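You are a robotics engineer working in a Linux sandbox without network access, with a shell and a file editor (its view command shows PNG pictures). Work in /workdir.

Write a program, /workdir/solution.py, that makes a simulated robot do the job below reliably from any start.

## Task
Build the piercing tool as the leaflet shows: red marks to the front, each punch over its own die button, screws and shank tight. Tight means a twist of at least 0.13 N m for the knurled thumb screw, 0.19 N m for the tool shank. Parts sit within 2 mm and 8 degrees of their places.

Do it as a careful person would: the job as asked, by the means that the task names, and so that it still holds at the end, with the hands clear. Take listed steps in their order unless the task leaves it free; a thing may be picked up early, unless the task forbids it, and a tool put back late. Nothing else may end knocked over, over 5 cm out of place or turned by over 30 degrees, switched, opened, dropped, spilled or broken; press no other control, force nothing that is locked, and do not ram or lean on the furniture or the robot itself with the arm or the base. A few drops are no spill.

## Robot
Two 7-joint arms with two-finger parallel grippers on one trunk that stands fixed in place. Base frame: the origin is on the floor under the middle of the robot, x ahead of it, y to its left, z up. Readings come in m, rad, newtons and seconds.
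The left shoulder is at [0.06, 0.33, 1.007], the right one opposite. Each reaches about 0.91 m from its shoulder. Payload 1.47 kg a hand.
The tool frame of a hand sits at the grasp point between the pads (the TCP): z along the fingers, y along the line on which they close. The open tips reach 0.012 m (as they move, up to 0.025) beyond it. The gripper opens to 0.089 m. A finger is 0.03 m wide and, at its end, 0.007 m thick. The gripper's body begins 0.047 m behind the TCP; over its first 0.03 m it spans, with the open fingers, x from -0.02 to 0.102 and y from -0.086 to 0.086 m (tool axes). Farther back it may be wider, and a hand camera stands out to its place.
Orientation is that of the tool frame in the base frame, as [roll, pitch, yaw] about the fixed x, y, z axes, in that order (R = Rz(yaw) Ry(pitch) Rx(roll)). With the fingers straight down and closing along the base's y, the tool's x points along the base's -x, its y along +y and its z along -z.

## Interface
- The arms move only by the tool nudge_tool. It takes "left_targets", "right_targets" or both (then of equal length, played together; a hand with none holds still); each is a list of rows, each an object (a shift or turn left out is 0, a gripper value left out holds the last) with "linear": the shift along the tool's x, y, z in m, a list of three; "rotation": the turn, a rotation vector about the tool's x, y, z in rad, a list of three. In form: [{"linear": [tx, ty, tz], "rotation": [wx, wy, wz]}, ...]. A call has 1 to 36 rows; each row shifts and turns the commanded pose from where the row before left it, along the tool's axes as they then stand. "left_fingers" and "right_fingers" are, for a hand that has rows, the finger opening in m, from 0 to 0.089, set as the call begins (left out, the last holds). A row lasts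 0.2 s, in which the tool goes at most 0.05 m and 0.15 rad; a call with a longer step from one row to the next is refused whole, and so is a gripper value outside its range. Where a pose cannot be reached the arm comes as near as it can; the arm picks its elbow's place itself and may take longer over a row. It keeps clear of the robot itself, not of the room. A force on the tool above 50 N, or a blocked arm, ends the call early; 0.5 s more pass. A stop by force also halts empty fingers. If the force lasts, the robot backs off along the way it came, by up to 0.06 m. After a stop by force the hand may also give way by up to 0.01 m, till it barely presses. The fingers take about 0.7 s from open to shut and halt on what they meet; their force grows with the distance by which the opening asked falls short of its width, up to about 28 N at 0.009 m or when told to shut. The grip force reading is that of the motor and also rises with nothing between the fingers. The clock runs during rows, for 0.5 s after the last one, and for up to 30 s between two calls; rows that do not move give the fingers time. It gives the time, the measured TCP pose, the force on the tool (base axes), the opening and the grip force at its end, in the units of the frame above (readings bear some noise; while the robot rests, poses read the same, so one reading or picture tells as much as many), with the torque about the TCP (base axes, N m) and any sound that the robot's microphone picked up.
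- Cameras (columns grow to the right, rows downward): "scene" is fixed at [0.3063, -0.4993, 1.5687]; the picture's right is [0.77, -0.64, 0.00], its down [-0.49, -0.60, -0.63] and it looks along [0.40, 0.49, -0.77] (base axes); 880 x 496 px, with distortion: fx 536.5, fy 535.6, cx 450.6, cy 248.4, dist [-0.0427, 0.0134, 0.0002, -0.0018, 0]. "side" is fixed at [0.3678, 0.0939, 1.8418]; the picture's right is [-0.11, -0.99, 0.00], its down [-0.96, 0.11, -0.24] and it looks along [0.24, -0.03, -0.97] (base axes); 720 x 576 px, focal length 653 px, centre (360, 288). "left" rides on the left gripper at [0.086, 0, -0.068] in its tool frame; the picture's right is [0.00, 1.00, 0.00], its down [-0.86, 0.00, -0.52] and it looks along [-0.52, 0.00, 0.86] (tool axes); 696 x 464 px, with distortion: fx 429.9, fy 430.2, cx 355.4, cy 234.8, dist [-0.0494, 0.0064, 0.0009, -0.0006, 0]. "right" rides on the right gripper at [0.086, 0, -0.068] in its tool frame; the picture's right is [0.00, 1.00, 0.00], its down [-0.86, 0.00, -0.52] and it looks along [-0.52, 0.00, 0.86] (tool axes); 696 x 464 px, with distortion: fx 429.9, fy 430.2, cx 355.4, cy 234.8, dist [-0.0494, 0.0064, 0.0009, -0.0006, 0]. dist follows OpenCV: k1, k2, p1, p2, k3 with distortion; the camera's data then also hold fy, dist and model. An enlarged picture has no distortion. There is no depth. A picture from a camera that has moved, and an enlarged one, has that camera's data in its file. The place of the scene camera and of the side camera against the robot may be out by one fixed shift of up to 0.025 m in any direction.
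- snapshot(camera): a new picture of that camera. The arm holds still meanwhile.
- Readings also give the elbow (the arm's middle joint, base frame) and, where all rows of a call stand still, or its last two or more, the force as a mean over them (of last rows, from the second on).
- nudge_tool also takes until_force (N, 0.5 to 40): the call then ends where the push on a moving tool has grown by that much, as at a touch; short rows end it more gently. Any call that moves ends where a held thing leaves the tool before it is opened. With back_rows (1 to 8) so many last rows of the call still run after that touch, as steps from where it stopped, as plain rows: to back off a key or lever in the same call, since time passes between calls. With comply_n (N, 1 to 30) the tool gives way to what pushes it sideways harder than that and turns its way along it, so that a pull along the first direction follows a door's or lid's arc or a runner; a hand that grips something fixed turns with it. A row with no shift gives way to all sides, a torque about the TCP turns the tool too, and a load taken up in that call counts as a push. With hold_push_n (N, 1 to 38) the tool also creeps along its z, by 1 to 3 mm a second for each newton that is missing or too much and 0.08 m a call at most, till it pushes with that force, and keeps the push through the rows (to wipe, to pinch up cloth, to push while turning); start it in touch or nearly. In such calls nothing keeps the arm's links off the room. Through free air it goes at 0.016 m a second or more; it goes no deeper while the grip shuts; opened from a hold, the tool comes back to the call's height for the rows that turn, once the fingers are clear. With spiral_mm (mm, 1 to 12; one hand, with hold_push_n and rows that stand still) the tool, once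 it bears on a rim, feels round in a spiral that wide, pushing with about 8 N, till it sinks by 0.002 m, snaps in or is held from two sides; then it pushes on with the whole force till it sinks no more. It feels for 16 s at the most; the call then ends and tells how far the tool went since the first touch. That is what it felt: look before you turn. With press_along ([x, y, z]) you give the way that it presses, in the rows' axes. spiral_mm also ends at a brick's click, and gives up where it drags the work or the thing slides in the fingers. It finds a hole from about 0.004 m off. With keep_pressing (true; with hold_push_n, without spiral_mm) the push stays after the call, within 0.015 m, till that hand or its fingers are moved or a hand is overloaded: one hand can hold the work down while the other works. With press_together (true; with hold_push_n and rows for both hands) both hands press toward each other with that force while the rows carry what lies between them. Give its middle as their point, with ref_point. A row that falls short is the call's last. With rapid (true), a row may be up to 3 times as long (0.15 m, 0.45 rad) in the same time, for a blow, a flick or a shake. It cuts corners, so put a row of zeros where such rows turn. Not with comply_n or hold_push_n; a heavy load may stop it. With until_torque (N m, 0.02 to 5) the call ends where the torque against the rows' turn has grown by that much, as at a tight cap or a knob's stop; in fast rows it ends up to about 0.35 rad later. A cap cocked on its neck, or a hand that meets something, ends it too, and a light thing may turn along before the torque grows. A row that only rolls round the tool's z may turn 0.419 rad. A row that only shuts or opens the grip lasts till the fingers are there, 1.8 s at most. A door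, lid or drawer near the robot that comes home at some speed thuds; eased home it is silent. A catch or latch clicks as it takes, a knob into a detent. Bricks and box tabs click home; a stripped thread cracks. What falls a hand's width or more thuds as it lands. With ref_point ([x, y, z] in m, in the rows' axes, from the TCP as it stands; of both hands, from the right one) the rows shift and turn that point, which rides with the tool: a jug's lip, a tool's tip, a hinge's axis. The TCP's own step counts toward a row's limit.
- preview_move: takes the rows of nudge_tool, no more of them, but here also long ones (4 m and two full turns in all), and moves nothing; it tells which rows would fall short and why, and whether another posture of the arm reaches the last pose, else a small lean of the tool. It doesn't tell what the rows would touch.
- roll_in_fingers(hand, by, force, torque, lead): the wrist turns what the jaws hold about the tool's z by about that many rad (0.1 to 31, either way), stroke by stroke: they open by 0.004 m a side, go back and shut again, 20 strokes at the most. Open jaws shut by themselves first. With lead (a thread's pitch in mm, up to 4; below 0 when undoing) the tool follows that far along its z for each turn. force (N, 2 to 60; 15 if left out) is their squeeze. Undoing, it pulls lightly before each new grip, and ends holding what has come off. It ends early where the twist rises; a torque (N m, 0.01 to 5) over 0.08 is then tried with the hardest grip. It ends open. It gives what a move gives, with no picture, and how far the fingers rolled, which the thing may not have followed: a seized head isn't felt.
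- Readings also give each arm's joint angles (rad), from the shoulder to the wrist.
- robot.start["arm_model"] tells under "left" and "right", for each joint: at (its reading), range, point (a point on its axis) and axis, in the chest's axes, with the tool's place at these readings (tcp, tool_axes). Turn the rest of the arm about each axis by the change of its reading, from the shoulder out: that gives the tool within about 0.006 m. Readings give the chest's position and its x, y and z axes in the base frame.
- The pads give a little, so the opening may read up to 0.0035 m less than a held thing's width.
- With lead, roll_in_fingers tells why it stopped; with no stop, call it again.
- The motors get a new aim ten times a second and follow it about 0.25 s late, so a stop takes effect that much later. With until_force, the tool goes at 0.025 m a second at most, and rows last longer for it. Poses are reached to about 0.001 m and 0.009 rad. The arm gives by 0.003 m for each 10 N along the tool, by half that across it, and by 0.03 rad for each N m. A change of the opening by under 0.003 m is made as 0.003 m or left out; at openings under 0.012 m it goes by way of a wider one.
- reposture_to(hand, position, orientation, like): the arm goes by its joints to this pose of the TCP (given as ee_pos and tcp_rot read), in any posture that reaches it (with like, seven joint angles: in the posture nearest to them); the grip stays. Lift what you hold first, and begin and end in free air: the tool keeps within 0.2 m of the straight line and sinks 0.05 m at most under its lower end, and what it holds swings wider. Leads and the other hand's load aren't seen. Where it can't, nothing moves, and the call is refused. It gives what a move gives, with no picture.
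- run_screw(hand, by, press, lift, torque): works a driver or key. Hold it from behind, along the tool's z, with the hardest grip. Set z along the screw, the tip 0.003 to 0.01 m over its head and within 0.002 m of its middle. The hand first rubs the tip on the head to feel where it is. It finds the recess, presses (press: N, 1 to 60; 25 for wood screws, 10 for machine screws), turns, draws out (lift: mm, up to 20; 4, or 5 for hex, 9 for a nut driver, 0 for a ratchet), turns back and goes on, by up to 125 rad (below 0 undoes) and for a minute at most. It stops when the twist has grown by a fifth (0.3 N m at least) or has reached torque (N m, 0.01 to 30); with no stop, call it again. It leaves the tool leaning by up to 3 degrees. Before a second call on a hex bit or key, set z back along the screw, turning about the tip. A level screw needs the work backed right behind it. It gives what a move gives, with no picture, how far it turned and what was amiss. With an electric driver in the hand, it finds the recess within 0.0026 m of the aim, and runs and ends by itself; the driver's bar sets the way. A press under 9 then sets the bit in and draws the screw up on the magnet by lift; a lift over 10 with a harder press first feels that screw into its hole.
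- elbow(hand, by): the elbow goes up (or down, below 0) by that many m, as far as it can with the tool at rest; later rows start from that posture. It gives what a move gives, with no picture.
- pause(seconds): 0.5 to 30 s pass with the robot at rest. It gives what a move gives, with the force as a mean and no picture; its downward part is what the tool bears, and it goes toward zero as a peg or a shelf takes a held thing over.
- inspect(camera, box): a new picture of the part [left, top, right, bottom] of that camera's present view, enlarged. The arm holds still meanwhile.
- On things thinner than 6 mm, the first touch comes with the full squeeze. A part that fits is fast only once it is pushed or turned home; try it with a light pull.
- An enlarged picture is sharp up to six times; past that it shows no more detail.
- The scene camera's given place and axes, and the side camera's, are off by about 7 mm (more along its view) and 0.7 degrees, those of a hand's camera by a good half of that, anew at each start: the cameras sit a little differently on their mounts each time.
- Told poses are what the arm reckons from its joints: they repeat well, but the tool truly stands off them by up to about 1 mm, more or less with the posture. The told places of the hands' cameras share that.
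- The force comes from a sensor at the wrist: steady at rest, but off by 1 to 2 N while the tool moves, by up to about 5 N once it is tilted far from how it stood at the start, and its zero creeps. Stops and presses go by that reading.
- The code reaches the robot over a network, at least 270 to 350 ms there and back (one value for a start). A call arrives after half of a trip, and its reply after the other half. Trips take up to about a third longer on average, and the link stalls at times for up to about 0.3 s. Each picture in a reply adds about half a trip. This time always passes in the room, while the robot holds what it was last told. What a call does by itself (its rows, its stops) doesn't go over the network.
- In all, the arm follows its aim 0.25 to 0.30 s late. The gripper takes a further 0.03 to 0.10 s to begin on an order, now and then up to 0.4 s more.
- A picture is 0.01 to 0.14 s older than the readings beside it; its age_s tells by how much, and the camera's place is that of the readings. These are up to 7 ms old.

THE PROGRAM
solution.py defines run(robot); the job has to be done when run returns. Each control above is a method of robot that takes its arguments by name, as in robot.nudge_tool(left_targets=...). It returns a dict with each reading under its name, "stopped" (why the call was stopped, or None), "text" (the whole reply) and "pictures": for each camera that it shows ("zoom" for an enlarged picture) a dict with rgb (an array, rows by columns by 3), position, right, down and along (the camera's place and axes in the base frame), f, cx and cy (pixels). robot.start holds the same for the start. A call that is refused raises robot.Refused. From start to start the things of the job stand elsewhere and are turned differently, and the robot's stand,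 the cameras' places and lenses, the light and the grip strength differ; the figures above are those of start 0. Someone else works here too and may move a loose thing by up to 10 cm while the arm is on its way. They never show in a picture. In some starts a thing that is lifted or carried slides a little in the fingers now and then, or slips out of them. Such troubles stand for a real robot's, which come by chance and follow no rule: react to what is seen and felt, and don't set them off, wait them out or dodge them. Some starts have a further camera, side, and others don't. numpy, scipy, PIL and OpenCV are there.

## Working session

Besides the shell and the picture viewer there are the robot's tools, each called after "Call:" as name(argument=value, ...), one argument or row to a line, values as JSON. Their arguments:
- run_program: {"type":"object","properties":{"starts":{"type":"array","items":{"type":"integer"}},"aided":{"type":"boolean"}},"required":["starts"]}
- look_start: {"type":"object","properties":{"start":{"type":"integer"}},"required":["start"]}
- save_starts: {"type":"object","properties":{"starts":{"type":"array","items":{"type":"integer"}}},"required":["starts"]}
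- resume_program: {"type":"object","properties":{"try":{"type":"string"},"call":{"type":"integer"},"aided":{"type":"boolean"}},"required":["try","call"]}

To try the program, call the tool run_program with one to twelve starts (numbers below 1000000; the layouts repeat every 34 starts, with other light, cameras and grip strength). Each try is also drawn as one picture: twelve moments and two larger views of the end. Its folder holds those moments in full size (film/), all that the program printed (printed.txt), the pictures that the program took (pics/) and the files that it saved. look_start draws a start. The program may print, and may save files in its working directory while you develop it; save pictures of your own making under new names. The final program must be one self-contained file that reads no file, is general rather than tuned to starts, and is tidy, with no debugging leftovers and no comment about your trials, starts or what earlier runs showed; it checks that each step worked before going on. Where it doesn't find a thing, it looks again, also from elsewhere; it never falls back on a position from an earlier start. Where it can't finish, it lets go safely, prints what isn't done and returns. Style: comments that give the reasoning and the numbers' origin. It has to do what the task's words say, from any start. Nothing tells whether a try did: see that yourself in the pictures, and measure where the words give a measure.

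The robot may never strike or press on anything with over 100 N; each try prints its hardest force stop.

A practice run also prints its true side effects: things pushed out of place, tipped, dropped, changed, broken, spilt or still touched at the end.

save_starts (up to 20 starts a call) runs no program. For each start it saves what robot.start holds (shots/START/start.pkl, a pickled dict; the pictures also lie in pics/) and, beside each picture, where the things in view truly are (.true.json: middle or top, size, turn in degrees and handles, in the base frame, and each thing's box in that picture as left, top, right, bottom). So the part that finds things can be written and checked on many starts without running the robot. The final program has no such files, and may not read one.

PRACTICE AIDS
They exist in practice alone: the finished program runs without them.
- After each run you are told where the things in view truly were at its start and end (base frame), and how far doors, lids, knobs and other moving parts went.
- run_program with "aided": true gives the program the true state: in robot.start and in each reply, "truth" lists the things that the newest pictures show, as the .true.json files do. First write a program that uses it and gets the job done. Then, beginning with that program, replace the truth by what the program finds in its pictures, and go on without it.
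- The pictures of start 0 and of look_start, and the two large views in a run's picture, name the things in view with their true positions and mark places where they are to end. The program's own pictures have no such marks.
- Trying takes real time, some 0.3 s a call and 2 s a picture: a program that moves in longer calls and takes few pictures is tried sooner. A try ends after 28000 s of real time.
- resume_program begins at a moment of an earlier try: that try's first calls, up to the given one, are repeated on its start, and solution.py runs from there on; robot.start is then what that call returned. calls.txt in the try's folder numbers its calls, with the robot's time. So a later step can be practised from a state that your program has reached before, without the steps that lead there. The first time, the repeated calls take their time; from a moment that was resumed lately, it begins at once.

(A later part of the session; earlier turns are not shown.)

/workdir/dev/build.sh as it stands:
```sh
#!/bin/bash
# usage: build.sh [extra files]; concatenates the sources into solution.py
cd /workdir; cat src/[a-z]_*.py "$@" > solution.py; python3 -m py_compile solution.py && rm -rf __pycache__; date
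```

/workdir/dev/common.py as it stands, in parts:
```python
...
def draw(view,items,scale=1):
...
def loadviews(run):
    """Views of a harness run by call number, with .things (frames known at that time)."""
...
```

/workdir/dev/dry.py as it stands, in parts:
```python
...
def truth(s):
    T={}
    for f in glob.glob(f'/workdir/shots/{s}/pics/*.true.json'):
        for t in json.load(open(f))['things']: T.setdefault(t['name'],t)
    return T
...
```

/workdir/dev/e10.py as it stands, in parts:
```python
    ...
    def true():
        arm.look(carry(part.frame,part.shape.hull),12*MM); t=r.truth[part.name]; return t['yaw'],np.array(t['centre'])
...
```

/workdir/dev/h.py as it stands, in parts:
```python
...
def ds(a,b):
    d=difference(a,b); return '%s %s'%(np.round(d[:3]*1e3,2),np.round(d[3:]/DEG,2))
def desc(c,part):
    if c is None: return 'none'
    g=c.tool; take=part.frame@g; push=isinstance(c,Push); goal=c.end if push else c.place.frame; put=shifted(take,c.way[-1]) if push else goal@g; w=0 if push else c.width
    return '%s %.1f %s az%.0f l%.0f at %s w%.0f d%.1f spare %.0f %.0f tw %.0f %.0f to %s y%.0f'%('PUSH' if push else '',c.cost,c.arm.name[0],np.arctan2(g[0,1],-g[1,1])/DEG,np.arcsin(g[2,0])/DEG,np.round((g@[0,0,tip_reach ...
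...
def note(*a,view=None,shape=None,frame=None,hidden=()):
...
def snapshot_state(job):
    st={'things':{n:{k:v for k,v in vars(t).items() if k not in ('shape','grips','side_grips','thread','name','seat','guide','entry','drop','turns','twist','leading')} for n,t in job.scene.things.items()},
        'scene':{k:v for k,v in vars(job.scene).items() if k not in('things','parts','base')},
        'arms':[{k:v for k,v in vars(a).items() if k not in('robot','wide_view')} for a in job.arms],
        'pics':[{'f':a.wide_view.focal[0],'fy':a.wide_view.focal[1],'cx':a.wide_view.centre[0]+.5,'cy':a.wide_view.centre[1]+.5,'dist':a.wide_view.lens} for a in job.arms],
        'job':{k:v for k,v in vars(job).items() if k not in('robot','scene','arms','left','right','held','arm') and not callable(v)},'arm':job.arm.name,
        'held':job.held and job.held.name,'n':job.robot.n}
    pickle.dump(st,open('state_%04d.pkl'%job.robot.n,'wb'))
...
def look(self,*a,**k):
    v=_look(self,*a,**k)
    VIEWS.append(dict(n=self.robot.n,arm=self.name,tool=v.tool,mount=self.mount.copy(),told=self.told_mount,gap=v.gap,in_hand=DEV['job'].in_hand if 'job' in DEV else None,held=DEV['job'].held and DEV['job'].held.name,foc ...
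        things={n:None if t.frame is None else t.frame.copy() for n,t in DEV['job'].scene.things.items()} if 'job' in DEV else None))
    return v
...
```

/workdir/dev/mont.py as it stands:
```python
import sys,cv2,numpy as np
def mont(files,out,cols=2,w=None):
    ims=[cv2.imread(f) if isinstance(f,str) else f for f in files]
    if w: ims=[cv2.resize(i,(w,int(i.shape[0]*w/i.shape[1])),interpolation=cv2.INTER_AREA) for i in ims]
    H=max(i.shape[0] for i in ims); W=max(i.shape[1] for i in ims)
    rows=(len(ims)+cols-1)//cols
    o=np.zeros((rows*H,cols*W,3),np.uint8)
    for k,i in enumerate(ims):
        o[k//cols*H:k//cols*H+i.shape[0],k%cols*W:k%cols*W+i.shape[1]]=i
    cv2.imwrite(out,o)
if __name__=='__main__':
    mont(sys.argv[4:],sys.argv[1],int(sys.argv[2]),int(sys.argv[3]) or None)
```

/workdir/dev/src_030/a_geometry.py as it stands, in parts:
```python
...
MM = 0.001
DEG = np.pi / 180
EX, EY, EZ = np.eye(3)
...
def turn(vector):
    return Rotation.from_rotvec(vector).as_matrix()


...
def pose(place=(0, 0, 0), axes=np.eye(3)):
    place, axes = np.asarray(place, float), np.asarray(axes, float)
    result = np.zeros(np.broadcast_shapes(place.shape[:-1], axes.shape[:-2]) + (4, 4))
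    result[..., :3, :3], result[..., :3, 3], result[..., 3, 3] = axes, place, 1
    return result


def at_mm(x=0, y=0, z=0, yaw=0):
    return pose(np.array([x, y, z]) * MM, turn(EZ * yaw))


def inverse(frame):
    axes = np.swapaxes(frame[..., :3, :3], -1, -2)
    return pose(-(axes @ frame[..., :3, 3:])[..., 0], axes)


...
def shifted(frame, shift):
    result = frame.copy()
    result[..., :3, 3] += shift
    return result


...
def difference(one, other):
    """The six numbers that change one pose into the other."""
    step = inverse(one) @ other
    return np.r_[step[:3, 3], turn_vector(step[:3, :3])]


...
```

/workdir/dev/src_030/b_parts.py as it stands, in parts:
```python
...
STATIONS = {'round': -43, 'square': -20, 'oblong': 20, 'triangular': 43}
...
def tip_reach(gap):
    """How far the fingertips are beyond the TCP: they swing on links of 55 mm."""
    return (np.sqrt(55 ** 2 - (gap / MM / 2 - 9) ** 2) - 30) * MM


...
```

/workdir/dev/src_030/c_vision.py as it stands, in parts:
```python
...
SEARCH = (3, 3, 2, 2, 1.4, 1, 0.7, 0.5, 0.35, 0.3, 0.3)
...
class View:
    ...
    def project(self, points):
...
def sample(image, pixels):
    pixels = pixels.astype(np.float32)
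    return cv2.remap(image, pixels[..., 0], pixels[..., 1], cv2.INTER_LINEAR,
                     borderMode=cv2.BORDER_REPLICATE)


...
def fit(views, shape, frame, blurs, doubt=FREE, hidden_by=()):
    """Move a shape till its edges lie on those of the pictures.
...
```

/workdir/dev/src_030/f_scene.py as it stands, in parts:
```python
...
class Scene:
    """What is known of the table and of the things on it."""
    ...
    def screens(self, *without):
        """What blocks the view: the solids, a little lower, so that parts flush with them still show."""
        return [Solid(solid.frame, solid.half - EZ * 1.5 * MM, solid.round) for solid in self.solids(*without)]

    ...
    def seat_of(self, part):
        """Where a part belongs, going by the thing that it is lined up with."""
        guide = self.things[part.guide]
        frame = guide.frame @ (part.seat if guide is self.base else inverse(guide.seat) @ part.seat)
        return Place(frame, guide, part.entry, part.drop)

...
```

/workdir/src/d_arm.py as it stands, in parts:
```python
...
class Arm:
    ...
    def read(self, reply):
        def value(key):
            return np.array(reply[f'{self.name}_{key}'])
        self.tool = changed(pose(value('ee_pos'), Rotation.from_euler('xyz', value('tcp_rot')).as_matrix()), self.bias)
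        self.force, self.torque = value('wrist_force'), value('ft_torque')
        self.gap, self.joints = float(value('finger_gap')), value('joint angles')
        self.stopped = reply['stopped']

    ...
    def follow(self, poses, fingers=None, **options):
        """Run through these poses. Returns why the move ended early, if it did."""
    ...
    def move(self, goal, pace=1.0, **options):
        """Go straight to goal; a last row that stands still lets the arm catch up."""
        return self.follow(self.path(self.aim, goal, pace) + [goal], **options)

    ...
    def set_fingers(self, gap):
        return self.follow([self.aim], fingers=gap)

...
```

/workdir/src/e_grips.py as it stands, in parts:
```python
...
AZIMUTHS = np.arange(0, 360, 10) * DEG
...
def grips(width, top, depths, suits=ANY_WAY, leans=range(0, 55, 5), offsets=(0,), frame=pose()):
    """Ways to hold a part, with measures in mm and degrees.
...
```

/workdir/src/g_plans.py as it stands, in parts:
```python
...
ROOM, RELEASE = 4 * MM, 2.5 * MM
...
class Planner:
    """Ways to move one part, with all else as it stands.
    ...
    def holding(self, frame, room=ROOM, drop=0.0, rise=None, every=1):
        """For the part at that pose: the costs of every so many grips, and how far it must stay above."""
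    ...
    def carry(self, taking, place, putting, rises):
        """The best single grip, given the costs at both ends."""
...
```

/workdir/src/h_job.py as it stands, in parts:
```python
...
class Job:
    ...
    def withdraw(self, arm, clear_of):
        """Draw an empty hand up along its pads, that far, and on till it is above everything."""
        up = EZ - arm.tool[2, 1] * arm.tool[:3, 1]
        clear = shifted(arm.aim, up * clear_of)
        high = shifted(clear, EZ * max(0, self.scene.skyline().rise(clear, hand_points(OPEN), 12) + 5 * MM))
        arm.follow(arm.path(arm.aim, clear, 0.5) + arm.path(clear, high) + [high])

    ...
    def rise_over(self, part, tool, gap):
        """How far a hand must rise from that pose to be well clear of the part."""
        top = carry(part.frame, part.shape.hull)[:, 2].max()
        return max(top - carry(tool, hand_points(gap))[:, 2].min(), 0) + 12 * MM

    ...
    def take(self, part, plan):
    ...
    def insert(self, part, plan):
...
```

View /workdir/v/a.png

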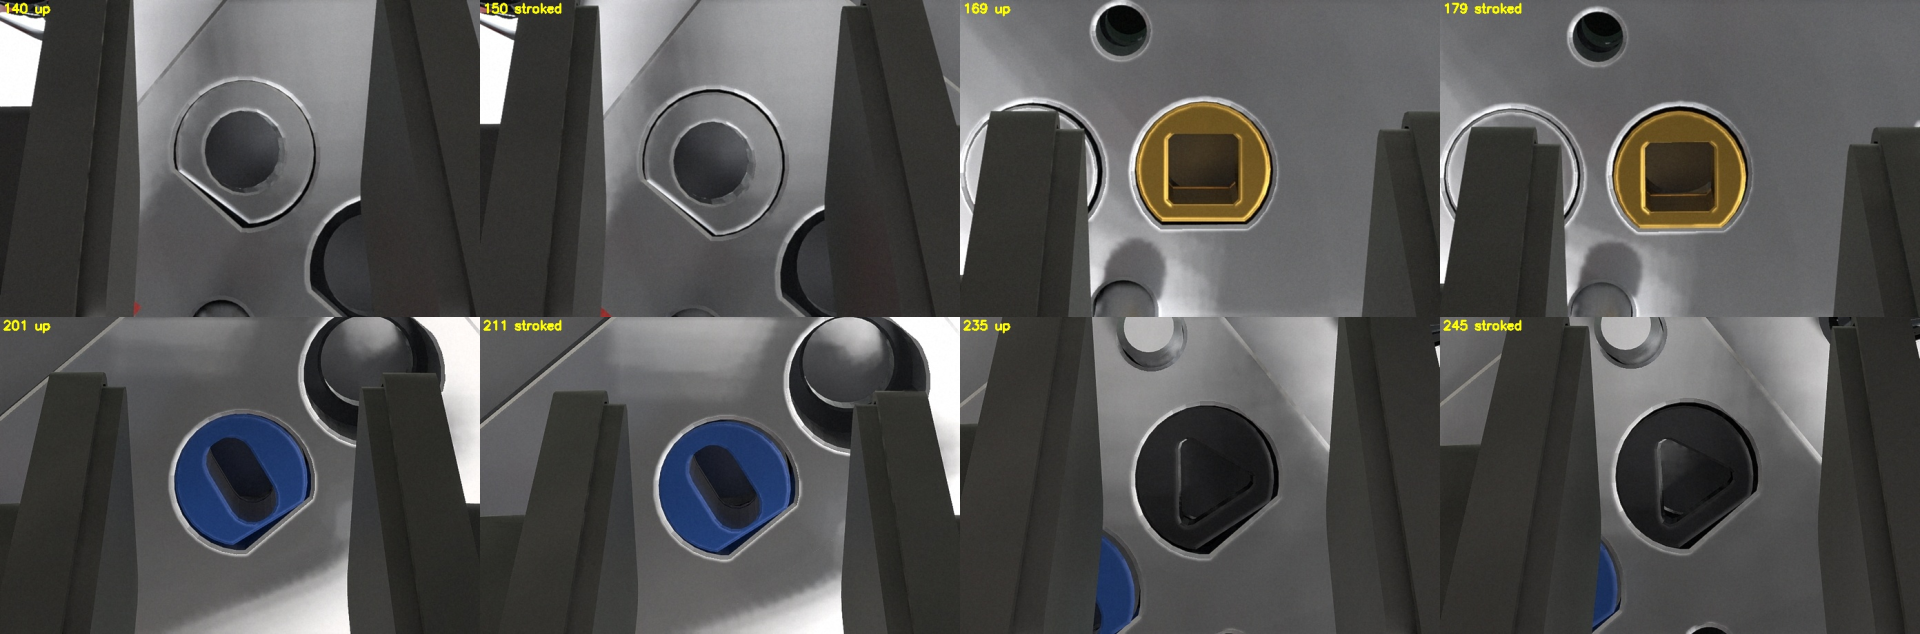

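```bash
cd /workdir; cat > dev/m31.py <<'EOF'
exec(open('/workdir/dev/common.py').read())
import re
def cases():
    for run in ('runs/031_start1','runs/033_start1'):
        V=loadviews(run)
        for l in open(run+'/log.txt'):
            m=re.match(r'(\d+) (up|stroked) (\w+ die button) TRUE yaw (\S+)',l)
            if m: yield run,V,int(m[1]),m[3],float(m[4])+90
    V=loadviews('runs/028_start1'); yield 'runs/028_start1',V,160,'round die button',np.nan
    V=loadviews('runs/028_start3')
    for n,k in zip((227,302,353,375),STATIONS): yield 'runs/028_start3',V,n,k+' die button',np.nan
if __name__=='__main__':
  ims=[]
  for run,V,n,name,yaw in cases():
    v=V[n]; sc=Scene()
    for k,f in v.things.items(): sc.things[k].frame=f
    part=sc.things[name]; seat=sc.seat_of(part).frame; hid=sc.screens(part)
    out=[]
    for y0 in (-12,-8,-4,0,4,8,12):
        f=fit([v],part.shape,seat@at_mm(yaw=y0*DEG),SEARCH[3:]+(0.2,0.15),(0.7*MM,0.7*MM,1*MM,0.1*DEG,0.1*DEG,8*DEG),hid)
        out.append((f.support,difference(seat,f.frame),f.frame))
    b=max(out,key=lambda o:o[0])
    print(run[5:],n,name[:5],'true',yaw,'best %.1f'%(b[1][5]/DEG),np.round(b[1][:3]*1e3,1),' | '.join('%.1f %.2f'%(o[1][5]/DEG,o[0]) for o in out))
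    im=draw(v,[(part.shape,b[2],hid)]); c=v.project(carry(seat,[0,0,0.013])).astype(int); x0,y0=np.clip(c-150,0,None)
    cv2.imwrite(f'v/b{len(ims)}.png',im[y0:y0+300,x0:x0+300]); ims.append(f'v/b{len(ims)}.png')
  os.system('python3 dev/mont.py v/a.png 6 300 '+' '.join(ims))
EOF
python3 dev/m31.py; grep -h "truly, at the end" -r runs/028_start3/*.txt | head -2 | cut -c1-900
```

```text
031_start1 146 round true 7.0 best 8.5 [-0.5  0.6 -0. ] -10.5 0.41 | -8.4 0.39 | -3.0 0.42 | -1.1 0.41 | 3.2 0.47 | 8.5 0.56 | 12.0 0.51
031_start1 171 squar true -5.0 best -5.4 [-0.1  0.4 -0.1] -7.3 0.64 | -5.4 0.67 | -4.8 0.65 | -2.3 0.60 | 3.5 0.59 | 5.1 0.59 | 10.9 0.49
031_start1 197 oblon true -4.0 best -5.2 [ 0.2  0.4 -0.3] -9.9 0.65 | -7.8 0.67 | -5.2 0.69 | -2.0 0.61 | 1.0 0.61 | 3.3 0.57 | 9.1 0.47
031_start1 221 trian true -4.0 best -1.2 [-0.2  0.6 -0.1] -10.6 0.57 | -8.0 0.57 | -3.4 0.60 | -1.2 0.64 | 2.3 0.53 | 5.0 0.53 | 8.2 0.48
033_start1 140 round true 5.0 best 4.4 [-0.3  0.5  0. ] -11.8 0.54 | -6.7 0.55 | -4.4 0.55 | -0.4 0.57 | 4.4 0.61 | 5.7 0.59 | 11.0 0.54
033_start1 150 round true 3.0 best 1.8 [-0.4 -0.7 -0. ] -10.1 0.63 | -7.5 0.64 | -2.9 0.66 | 1.8 0.68 | 2.7 0.67 | 4.6 0.68 | 10.8 0.64
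033_start1 169 squar true 0.0 best 0.0 [-0.2 -0.  -0.1] -10.6 0.61 | -4.2 0.67 | -0.7 0.75 | 0.0 0.76 | 1.3 0.73 | 5.3 0.67 | 9.1 0.62
033_start1 179 squar true 0.0 best 1.7 [ 0.  -0.6  0.1] -10.4 0.57 | -6.9 0.56 | -1.7 0.60 | 0.7 0.63 | 1.7 0.64 | 6.3 0.54 | 9.8 0.57
033_start1 201 oblon true -8.0 best -7.6 [ 0.1  0.4 -0.1] -10.3 0.61 | -8.2 0.67 | -7.6 0.69 | -3.3 0.52 | 2.6 0.51 | 6.3 0.52 | 10.7 0.49
033_start1 211 oblon true -7.0 best -5.1 [-0.2 -0.2 -0. ] -10.3 0.62 | -7.0 0.64 | -5.1 0.65 | -3.4 0.64 | -0.6 0.62 | 3.2 0.56 | 10.0 0.45
033_start1 235 trian true -8.0 best -4.6 [ 0.   0.3 -0.1] -12.1 0.66 | -9.9 0.59 | -4.6 0.68 | -4.0 0.67 | -2.0 0.64 | 5.7 0.54 | 10.5 0.49
033_start1 245 trian true -5.0 best -3.9 [0. 0. 0.] -6.7 0.70 | -5.5 0.74 | -4.9 0.74 | -3.9 0.75 | -0.4 0.68 | 3.5 0.64 | 9.2 0.60
028_start1 160 round true nan best 8.9 [ 0.1  0.6 -0.1] -13.3 0.41 | -7.9 0.42 | -3.6 0.42 | -0.9 0.39 | 4.5 0.59 | 8.9 0.61 | 10.4 0.61
028_start3 227 round true nan best 0.0 [-0.4  0.6 -0.1] -12.5 0.40 | -8.3 0.40 | -4.6 0.41 | 0.0 0.49 | 4.6 0.40 | 8.0 0.40 | 11.2 0.41
028_start3 302 squar true nan best -3.4 [-0.7  0.6 -0.2] -11.3 0.37 | -3.4 0.56 | -2.0 0.55 | -1.0 0.54 | 2.1 0.53 | 8.6 0.37 | 12.8 0.34
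028_start3 353 oblon true nan best -7.3 [-0.3  0.3 -0. ] -9.9 0.50 | -7.3 0.54 | -3.8 0.51 | -0.4 0.50 | 1.4 0.44 | 7.5 0.45 | 10.6 0.41
028_start3 375 trian true nan best -6.1 [ 0.1  0.7 -0.1] -11.7 0.48 | -6.1 0.54 | -5.1 0.53 | -0.0 0.39 | 5.3 0.39 | 7.9 0.39 | 10.6 0.39
```

View /workdir/v/a.png

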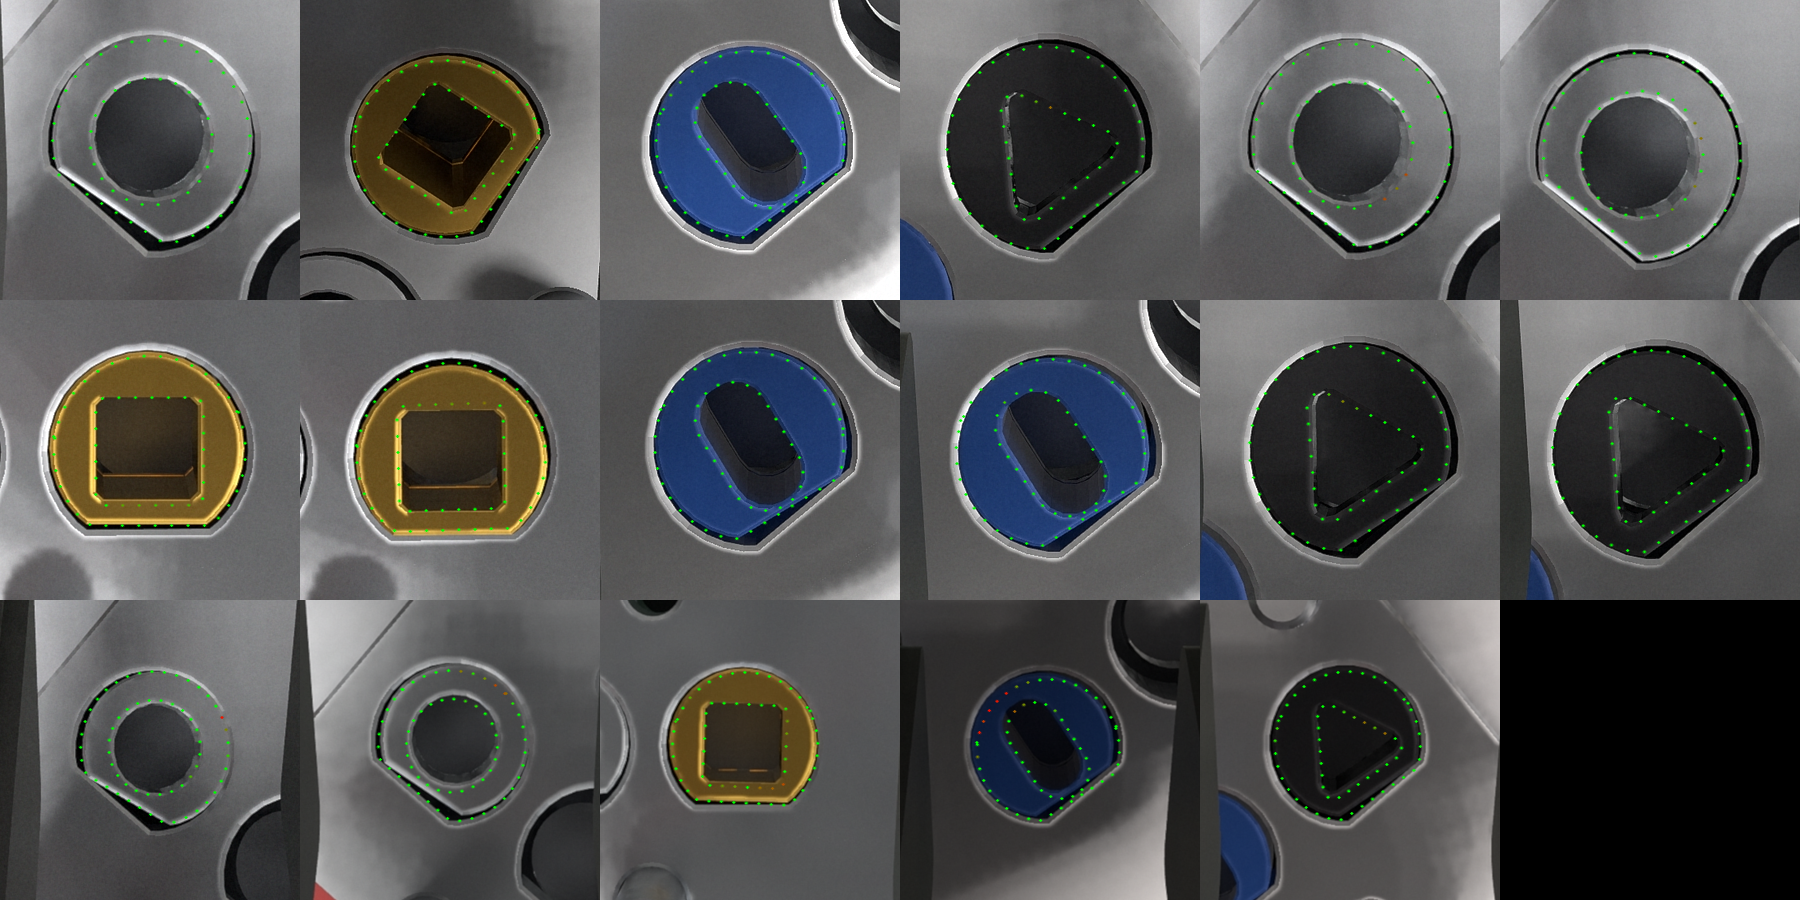

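```bash
cd /workdir; cat > dev/e11.py <<'EOF'
AZ={'round':(130,),'square':(30,),'oblong':(50,),'triangular':(50,)}
DEPTH=(7,5.5); PRE=2.0
@guarded
def run(job):
    sc=job.scene; r=job.robot
    def tr(tag,part,arm,frame):
        v=arm.look(carry(frame,part.shape.hull),12*MM); t=r.truth.get(part.name,{})
        note(tag,part.name,'TRUE yaw',t.get('yaw'),t.get('tilt'),t.get('centre'),arm.force,view=v); return t['yaw']+90
    def let_go(arm,frame):
        part,width=job.held,arm.load; f0=arm.force; was=arm.aim
        arm.follow([shifted(arm.aim,-frame[:3,1]*PRE*MM)]*2); note('preload',arm.force-f0,ds(was,arm.tool))
        arm.load,job.held,part.frame=None,None,frame
        arm.set_fingers(max(width+2*RELEASE,13*MM))
        job.withdraw(arm,job.rise_over(part,arm.tool,width))
    job.let_go=let_go
    for part in sc.parts[4:8]:
        kind=part.name.split()[0]
        keep=part.grips
        part.grips=grips(17,13,DEPTH,np.isin(np.rint(AZIMUTHS/DEG),AZ[kind]))
        pl=Planner(job.arms,sc,part); seat=sc.seat_of(part)
        plan=pl.carry(pl.holding(part.frame)[0],seat,*pl.holding(seat.frame,RELEASE,seat.drop))
        if np.isinf(plan.cost):
            part.grips=keep; plan=job.plan(part)
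        note(part.name,desc(plan,part)); arm=plan.arm
        job.take(part,plan); job.insert(part,plan); part.done=part.seated=True
        yaw=tr('up',part,arm,part.frame); up=arm.aim
        frame=sc.things[part.guide].frame@arm.offsets[part.guide]@inverse(sc.things[part.guide].frame)@part.frame
        axes=(frame@plan.tool)[:3,:3]
        edge=np.array([-np.sign(axes[2,0])*15*MM,0,tip_reach(0)])
        def at(z,a=0): R=turn(a*DEG*EZ)@axes; return pose(carry(frame,np.array([0,0,14+z])*MM)-R@edge,R)
        for k in range(2):
            a=-yaw if abs(yaw)>=3 or k else 6
            arm.move(at(4),fingers=0); f0=arm.force
            arm.follow([at(1),at(-1),at(-3),at(-4),at(-4),at(-4,a/3),at(-4,2*a/3),at(-4,a),at(-4,a),at(-4,a),at(-1,a),at(2,a),at(5,a)])
            arm.move(up,fingers=0.023); note('twisted',a)
            yaw=tr('stroked',part,arm,part.frame)
        snapshot_state(job)
EOF
dev/build.sh dev/st.py dev/h.py dev/e11.py
```

```text
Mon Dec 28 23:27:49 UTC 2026
```

Call:
resume_program(
  try="runs/030_start1",
  call=119,
  aided=true,
)

```text
start 1: the program ran to its end; ended at 481 s after 121 calls; force stops 0; side effects: none; picture: runs/034_start1/film.png
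truly, at the start (base frame, m): packing plate middle [0.606, 0.338, 0.761], turned -82.0 degrees; die plate middle [0.716, 0.183, 0.751], turned -15.0 degrees; stripper plate middle [0.692, 0.391, 0.764], turned 72.0 degrees; punch holder middle [0.86, 0.43, 0.773], turned -91.0 degrees; backing plate middle [0.592, 0.109, 0.762], turned -79.0 degrees; round die button middle [0.585, -0.17, 0.77], turned -94.0 degrees; round punch middle [0.644, -0.174, 0.772], turned -94.0 degrees; square die button middle [0.581, -0.22, 0.77], turned -94.0 degrees; square punch middle [0.64, -0.224, 0.772], turned -94.0 degrees; oblong die button middle [0.577, -0.27, 0.77], turned -94.0 degrees; oblong punch middle [0.636, -0.274, 0.772], turned -94.0 degrees; triangular die button middle [0.574, -0.319, 0.77], turned -94.0 degrees; triangular punch middle [0.633, -0.324, 0.772], turned -94.0 degrees; dowel pin middle [0.699, -0.178, 0.769], turned -94.0 degrees; die spring middle [0.758, -0.183, 0.792], turned -94.0 degrees; dowel pin middle [0.695, -0.228, 0.769], turned -94.0 degrees
truly, at the end (base frame, m): packing plate middle [0.711, 0.03, 0.765], turned -90.0 degrees; die plate middle [0.711, 0.029, 0.774], turned -90.0 degrees; stripper plate middle [0.692, 0.391, 0.764], turned 72.0 degrees; punch holder middle [0.86, 0.43, 0.773], turned -91.0 degrees; backing plate middle [0.592, 0.109, 0.762], turned -79.0 degrees; round die button middle [0.712, 0.073, 0.774], turned -91.0 degrees; round punch middle [0.644, -0.174, 0.772], turned -94.0 degrees; square die button middle [0.712, 0.05, 0.774], turned -87.0 degrees; square punch middle [0.64, -0.224, 0.772], turned -94.0 degrees; oblong die button middle [0.712, 0.01, 0.774], turned -90.0 degrees; oblong punch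 middle [0.636, -0.274, 0.772], turned -94.0 degrees; triangular die button middle [0.712, -0.014, 0.774], turned -91.0 degrees; triangular punch middle [0.633, -0.324, 0.772], turned -94.0 degrees; dowel pin middle [0.692, 0.061, 0.774], turned -89.0 degrees; die spring middle [0.758, -0.183, 0.792], turned -94.0 degrees; dowel pin middle [0.73, -0.019, 0.774], turned -79.0 degrees
```

```bash
cd /workdir; d=$(ls -d runs/034*); grep -v -E "^[0-9]+ (seen|down|shut|held|guide|miss)" $d/log.txt | cut -c1-200
```

```text
119 round die button  4.3 r az130 l45 at [-5  6 17] w17 d8.3 spare 320 113 tw -40 -16 to [711  73 767] y-0
138 went to [ 0.15 -0.41  8.39] [-0.14 -0.19  0.09] [ 1.3  0.7 -1.2] None
139 preload [1.8 0.2 0.3] [-0.48 -0.71 -1.43] [-0.13 -0.06  0.02]
142 up round die button TRUE yaw -95.0 0 [0.712, 0.072, 0.774] [ 1.1  0.  -1.3]
145 twisted 5.0
146 stroked round die button TRUE yaw -92.0 0 [0.711, 0.072, 0.774] [ 0.7  0.9 -1.2]
149 twisted 2.0
150 stroked round die button TRUE yaw -91.0 0 [0.712, 0.072, 0.774] [ 0.9  0.  -1.6]
150 square die button  3.7 l az30 l20 at [ 7  4 11] w17 d8.3 spare 45 80 tw 21 42 to [711  50 767] y-0
166 went to [0.05 0.27 8.95] [0.16 0.01 0.32] [ 0.2 -0.3 -0.1] None
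167 preload [ 1.4 -0.2  0. ] [-0.55  0.34 -0.69] [0.05 0.08 0.02]
170 up square die button TRUE yaw -88.0 0 [0.711, 0.05, 0.774] [ 0.2 -0.2  0.1]
173 twisted 6
174 stroked square die button TRUE yaw -86.0 0 [0.712, 0.05, 0.774] [-0.1  0.   0. ]
177 twisted -4.0
178 stroked square die button TRUE yaw -87.0 0 [0.712, 0.05, 0.774] [ 0.1 -0.1  0. ]
178 oblong die button  1.8 l az50 l30 at [ 6  7 14] w17 d8.3 spare 49 112 tw -7 19 to [711  10 767] y-0
197 went to [0.   0.27 7.98] [ 0.18 -0.02 -0.01] [0.2 0.  0.6] None
198 preload [ 2.6  0.  -0.2] [-0.6   0.87 -1.25] [ 0.29  0.23 -0.03]
201 up oblong die button TRUE yaw -95.0 0 [0.711, 0.01, 0.774] [0.1 0.  0.3]
204 twisted 5.0
205 stroked oblong die button TRUE yaw -93.0 0 [0.711, 0.01, 0.774] [ 0.1 -0.2  0.3]
208 twisted 3.0
209 stroked oblong die button TRUE yaw -91.0 0 [0.711, 0.01, 0.774] [0.1 0.1 0.1]
209 triangular die button  4.3 l az50 l45 at [ 5  6 17] w17 d8.3 spare 52 141 tw -14 24 to [711 -13 767] y-0
228 went to [0.18 0.21 8.9 ] [ 0.1  -0.12  0.  ] [ 0.3 -0.3  1.1] None
229 preload [2.3 0.4 0.7] [-0.38  0.67 -0.92] [ 0.11  0.18 -0.  ]
232 up triangular die button TRUE yaw -97.0 0 [0.712, -0.013, 0.774] [0.  0.  0.1]
235 twisted 7.0
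236 stroked triangular die button TRUE yaw -92.0 0 [0.712, -0.014, 0.774] [0.3 0.  0.2]
239 twisted 2.0
240 stroked triangular die button TRUE yaw -91.0 0 [0.712, -0.014, 0.774] [0.2 0.2 0.2]
240 END
```

```bash
cd /workdir; sed -i "s#('runs/031_start1','runs/033_start1')#('runs/031_start1','runs/033_start1','runs/034_start1')#" dev/m31.py; cat > dev/m32.py <<'EOF'
__name__='x'; exec(open('/workdir/dev/m31.py').read())
C=[]
for run,V,n,name,yaw in cases():
    v=V[n]; sc=Scene()
    for k,f in v.things.items(): sc.things[k].frame=f
    part=sc.things[name]; seat=sc.seat_of(part).frame; hid=sc.screens(part)
    f=fit([v],part.shape,seat,SEARCH[3:]+(0.2,),(0.7*MM,0.7*MM,1*MM,0.1*DEG,0.1*DEG,1*DEG),hid).frame
    f=pose(f[:3,3],seat[:3,:3]); C.append((run,n,name,yaw,v,f))
SIDES={'round':[], 'square':[((0,5),0,3.3),((0,-5),0,3.3),((5,0),90,3.3),((-5,0),90,3.3)],'oblong':[((3.5,0),90,3),((-3.5,0),90,3)],
 'triangular':[((0,-4.5),0,3.5),((3.2,1.2),-60.75,3.5),((-3.2,1.2),60.75,3.5)]}
YAWS=np.arange(-14,14.1,0.5)
def energy(v,f,mid,ang,half,lo,hi,p):
    al,ac=np.meshgrid(np.linspace(-half,half,25),np.arange(lo,hi,0.07),indexing='ij')
    pts=carry(at_mm(*mid,13,ang*DEG),np.stack([al,ac,0*al],-1)*MM)
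    e=[]
    for y in YAWS:
        t=sample(v.tone,v.project(carry(f@at_mm(yaw=y*DEG),pts)))
        g=np.linalg.norm(np.diff(t.mean(0),axis=0),axis=1)
        e.append((g**p).sum())
    return np.array(e)
for lo,hi,p,norm in ((-7.0,-5.7,2,1),(-6.8,-5.7,2,1),(-7.2,-5.7,2,1),(-7.0,-5.7,3,1),(-7.0,-5.7,2,0)):
    res=[]
    for run,n,name,yaw,v,f in C:
        es=[energy(v,f,(0,0),0,4.3,lo,hi,p)]+[energy(v,f,m,a,h,-1,1,p) for m,a,h in SIDES[name.split()[0]]]
        tot=sum(e/e.mean() if norm else e for e in es)
        res.append((YAWS[tot.argmax()],YAWS[es[0].argmax()]))
    res=np.array(res); tr=np.array([c[3] for c in C])
    print(lo,hi,p,norm); print(' all ',np.round(res[:,0]-tr,1)[:-5],res[-5:,0]); print(' flat',np.round(res[:,1]-tr,1)[:-5],res[-5:,1])
print([c[2][0]+str(c[3]) for c in C])
EOF
python3 dev/m32.py
```

```text
-7.0 -5.7 2 1
 all  [-0.5  0.5  0.  -0.5 -0.5  0.   0.   0.5  0.   0.   0.  -0.5  0.5 -0.5 -0.5  0.   0.   0.   0.   0.   0.   0.5  0.5  1. ] [10.5  6.  -1.5 -4.5 -5.5]
 flat [-0.5  1.   0.   0.  -0.5  0.   0.   0.5  0.   0.   0.  -0.5  0.5 -0.5 -0.5  0.  -6.  -4.5  0.   0.   0.   1.5  1.5  1.5] [10.5  6.  -1.5 -1.5 -2. ]
-6.8 -5.7 2 1
 all  [-0.5  0.5  0.  -0.5 -0.5  0.5  0.   0.5  0.  -0.5  0.  -1.   0.5  0.  -0.5  0.   0.   0.   0.   0.   0.   0.5  0.   0. ] [10.   6.  -1.5 -5.  -5. ]
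 flat [-0.5  0.5  0.  -0.5 -0.5  0.5  0.   0.5  0.  -0.5  0.  -1.5  0.5  0.  -0.5 -1.5  0.   0.   0.   0.  -1.5  0.5  0.5 -2.5] [10.   6.  -1.5 -2.  -1.5]
-7.2 -5.7 2 1
 all  [-0.5  0.5  0.  -0.5 -0.5  0.   0.   0.5  0.  -0.5  0.   0.   3.  -0.5 -2.5  0.  -0.5 -0.5  0.5  0.5  0.   1.   0.5  0.5] [10.5  6.  -1.5 -4.5 -5.5]
 flat [-0.5  3.5  3.5  0.  -0.5  0.   0.   0.5  0.5 -0.5  0.5  1.5  3.  -0.5 -2.5 -4.5 -2.5 -1.   1.   1.5  0.5  1.   1.5  1.5] [10.5  6.  -1.  -1.5 -2. ]
-7.0 -5.7 3 1
 all  [-0.5  0.5  0.  -0.5 -0.5  0.   0.   0.5  0.  -0.5  0.  -0.5  0.5 -0.5 -0.5  0.   0.   0.   0.   0.   0.   0.5  0.5  1. ] [10.5  6.  -1.5 -2.  -6. ]
 flat [-0.5  0.5  3.5  0.  -0.5  0.   0.   0.5  0.  -0.5  0.  -0.5  0.5 -0.5 -0.5  0.  -6.  -4.5  0.   0.   0.   2.5  2.   1.5] [10.5  6.  -1.5 -1.  -1.5]
-7.0 -5.7 2 0
 all  [-0.5  0.5  0.  -0.5 -0.5  0.   0.   0.5  0.   0.   0.  -2.5  0.5 -0.5 -0.5  0.   0.   0.   0.   0.   0.  -3.   0.5  1.5] [10.5  6.  -1.5 -2.  -2.5]
 flat [-0.5  1.   0.   0.  -0.5  0.   0.   0.5  0.   0.   0.  -0.5  0.5 -0.5 -0.5  0.  -6.  -4.5  0.   0.   0.   1.5  1.5  1.5] [10.5  6.  -1.5 -1.5 -2. ]
['r7.0', 's-5.0', 'o-4.0', 't-4.0', 'r5.0', 'r3.0', 's0.0', 's0.0', 'o-8.0', 'o-7.0', 't-8.0', 't-5.0', 'r-5.0', 'r-2.0', 'r-1.0', 's2.0', 's4.0', 's3.0', 'o-5.0', 'o-3.0', 'o-1.0', 't-7.0', 't-2.0', 't-1.0', 'rnan', 'rnan', 'snan', 'onan', 'tnan']
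```

```bash
cd /workdir; ls runs/028_start3 | grep -v -E "^n0|state_" ; grep -E "punch +[0-9]|plate +[0-9]|holder +[0-9]|screw +[0-9]|spring +[0-9]|shank +[0-9]|pin +[0-9]|TROUBLE|strokes" runs/028_start3/log.txt | cut -c1-150; python3 - <<'EOF'
import glob,json
f=sorted(glob.glob('/workdir/runs/028_start3/pics/*.true.json'))
print(len(f))
EOF
```

```text
calls.txt
film
film.png
log.txt
n1004_placed.jpg
n1014_placed.jpg
n1028_placed.jpg
n1038_placed.jpg
n1044_placed.jpg
n1050_placed.jpg
n1060_placed.jpg
n1070_placed.jpg
n1076_placed.jpg
n1082_placed.jpg
n1092_placed.jpg
n1106_placed.jpg
n1111_wide.jpg
n1112_suspect.jpg
n1113_suspect.jpg
n1114_suspect.jpg
n1115_suspect.jpg
n1123_sure.jpg
n1125_seen.jpg
n1128_seen.jpg
n1134_placed.jpg
n1140_placed.jpg
n1146_placed.jpg
n1152_placed.jpg
n1162_placed.jpg
n1168_placed.jpg
n1178_placed.jpg
n1188_placed.jpg
n1194_placed.jpg
n1204_placed.jpg
n1210_placed.jpg
n1220_placed.jpg
n1226_placed.jpg
n1232_placed.jpg
n1242_placed.jpg
n1252_placed.jpg
n1258_placed.jpg
n1268_placed.jpg
n1274_placed.jpg
n1279_wide.jpg
n1280_suspect.jpg
n1281_suspect.jpg
n1282_suspect.jpg
n1290_sure.jpg
n1292_seen.jpg
n1295_seen.jpg
n1301_placed.jpg
n1308_seen.jpg
n1311_seen.jpg
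n1316_guide.jpg
n1316_held.jpg
n1322_guide.jpg
n1322_held.jpg
n1332_placed.jpg
n1335_seen.jpg
n1338_seen.jpg
n1343_guide.jpg
n1343_held.jpg
n1347_guide.jpg
n1347_held.jpg
n1353_placed.jpg
n1356_seen.jpg
n1359_seen.jpg
n1364_guide.jpg
n1364_held.jpg
n1367_guide.jpg
n1367_held.jpg
n1371_placed.jpg
n1373_seen.jpg
n1376_seen.jpg
n1381_guide.jpg
n1381_held.jpg
n1388_guide.jpg
n1388_held.jpg
n1392_placed.jpg
n1394_seen.jpg
n1397_seen.jpg
n1402_guide.jpg
n1402_held.jpg
n1405_guide.jpg
n1405_held.jpg
n1409_placed.jpg
n1415_wide.jpg
n1416_suspect.jpg
n1417_suspect.jpg
n1418_suspect.jpg
n1419_suspect.jpg
n1420_suspect.jpg
n1428_sure.jpg
n1430_seen.jpg
n1433_seen.jpg
n1442_wide.jpg
n1443_suspect.jpg
n1444_suspect.jpg
n1445_suspect.jpg
n1446_suspect.jpg
n1447_suspect.jpg
n1448_suspect.jpg
n1456_sure.jpg
n1458_seen.jpg
n1461_seen.jpg
n1466_guide.jpg
n1466_held.jpg
n1472_guide.jpg
n1472_held.jpg
n1480_placed.jpg
n1482_seen.jpg
n1485_seen.jpg
n1490_guide.jpg
n1490_held.jpg
n1494_guide.jpg
n1494_held.jpg
n1498_placed.jpg
n1500_seen.jpg
n1503_seen.jpg
n1508_guide.jpg
n1508_held.jpg
n1512_guide.jpg
n1512_held.jpg
n1518_placed.jpg
n1520_seen.jpg
n1523_seen.jpg
n1528_guide.jpg
n1528_held.jpg
n1531_guide.jpg
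n1531_held.jpg
n1535_placed.jpg
n1538_seen.jpg
n1541_seen.jpg
n1555_placed.jpg
n1569_placed.jpg
n1583_placed.jpg
n1597_placed.jpg
n1603_placed.jpg
n1609_placed.jpg
n1615_placed.jpg
n1621_placed.jpg
n1627_placed.jpg
n1633_placed.jpg
n1639_placed.jpg
n1645_placed.jpg
pics
printed.txt
solution.py
trace.txt
views.pkl
33 left dowel pin  0.2 r az120 l20 at [ 0  0 30] w8 d0.0 spare 167 70 tw -9 2 to [692  61 749] y0
52 right dowel pin  1.0 l az60 l30 at [ 0  0 32] w8 d0.0 spare 38 59 tw -6 54 to [730 -19 749] y-40
73 packing plate  5.3 l az180 l-20 at [5 0 1] w56 d5.3 spare 231 40 tw -84 -107 to [711  30 761] y0
82 TROUBLE packing plate it slipped out of the fingers
90 TROUBLE packing plate the left hand did not get where it should (stopped in row 10 (left hand): the arm was blocked (forearm on something outside);
104 packing plate  5.3 l az180 l-20 at [5 0 1] w56 d5.3 spare 229 40 tw -83 -107 to [711  30 761] y0
134 die plate  4.9 l az180 l-20 at [1 0 4] w56 d2.9 spare 146 41 tw -84 -107 to [711  30 767] y0
167 TROUBLE die plate it has moved in the fingers
168 die plate  10.8 l az180 l-25 at [1 0 5] w56 d0.0 spare 38 197 tw -108 -66 to [546 320 757] y-15
174 die plate  4.6 l az180 l-20 at [1 0 4] w56 d2.9 spare 208 41 tw -68 -107 to [711  30 767] y0
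227 TROUBLE round die button it is not seen in its seat
246 TROUBLE round die button no hand can get at it
258 TROUBLE round die button the left hand has no way to get there
302 TROUBLE square die button it is not seen in its seat
318 TROUBLE square die button no hand can get at it
375 TROUBLE triangular die button it is not seen in its seat
391 TROUBLE triangular die button no hand can get at it
407 TROUBLE triangular die button no hand can get at it
425 stripper plate  9.8 l az180 l25 at [-8  0 10] w56 d0.0 spare 44 272 tw 74 -73 to [556 330 757] y-30
439 stripper plate  2.2 l az180 l-20 at [-2  0  6] w56 d0.3 spare 174 41 tw -54 -108 to [711  30 780] y0
457 left thumb screw  0.3 r az120 l25 at [-1  2 43] w20 d0.0 spare 211 54 tw -21 0 to [730  61 761] y0
477 strokes 12.472133851659652 left 70.0 14.999999999999995 [-1.09 -2.98 71.02]
720 TROUBLE left thumb screw it does not get tight
738 strokes 12.472133851659652 left 70.0 14.999999999999995 [-1.09 -2.98 71.02]
784 right thumb screw  0.1 r az100 l15 at [ 0  0 41] w20 d0.0 spare 188 76 tw -1 19 to [692  -1 761] y0
802 strokes 7.016167875707243 left 119.99999999999999 29.999999999999996 [ 2.2  -6.05 69.14]
945 TROUBLE right thumb screw it does not get tight
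961 strokes 7.016167875707243 left 119.99999999999999 29.999999999999996 [ 2.2  -6.05 69.14]
1107 TROUBLE right thumb screw it does not get tight
1123 strokes 7.016167875707243 left 119.99999999999999 29.999999999999996 [ 2.2  -6.05 69.14]
1275 TROUBLE right thumb screw it does not get tight
1290 strokes 7.016167875707243 left 119.99999999999999 29.999999999999996 [ 2.2  -6.05 69.14]
1306 left die spring  1.4 l az60 l40 at [ 0  0 34] w26 d0.0 spare 44 181 tw 1 35 to [711 108 761] y-10
1332 right die spring  0.8 r az140 l20 at [ 0  0 29] w26 d0.5 spare 114 94 tw -40 -31 to [711 -48 761] y0
1353 punch holder  0.2 l az20 l15 at [ 0  0 18] w10 d0.0 spare 53 50 tw -49 49 to [711  30 817] y0
1371 round punch  1.7 l az60 l20 at [ 3  5 48] w16 d2.3 spare 70 61 tw -5 64 to [711  73 785] y-50
1392 square punch  3.1 l az0 l45 at [ 7  0 51] w16 d5.8 spare 49 67 tw 74 83 to [711  50 785] y0
1409 oblong punch  3.5 r az150 l35 at [-6  3 49] w16 d16.8 spare 254 103 tw -62 -44 to [711  10 785] y0
1410 TROUBLE oblong punch the left hand did not get where it should (stopped in row 8 (left hand): the arm was blocked; the commanded pose is now the 
1428 oblong punch  3.5 r az150 l35 at [-6  3 49] w16 d16.8 spare 255 103 tw -63 -44 to [711  10 785] y0
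1437 TROUBLE oblong punch it slipped out of the fingers
1456 oblong punch  3.5 r az150 l35 at [-6  3 49] w16 d16.8 spare 257 103 tw -62 -44 to [711  10 785] y0
1480 triangular punch  2.0 r az170 l25 at [-7  1 49] w16 d2.6 spare 201 54 tw -80 -61 to [711 -13 785] y0
1498 backing plate  0.9 r az180 l35 at [-7  0  5] w36 d0.0 spare 148 38 tw -19 -73 to [711  30 837] y0
1518 tool shank  0.2 r az120 l15 at [ 0  0 16] w25 d0.0 spare 120 40 tw -21 -1 to [711  30 851] y0
1535 strokes 5.699607173743567 left 130.0 25.0 [ 6.76 -8.06 40.9 ]
0
```

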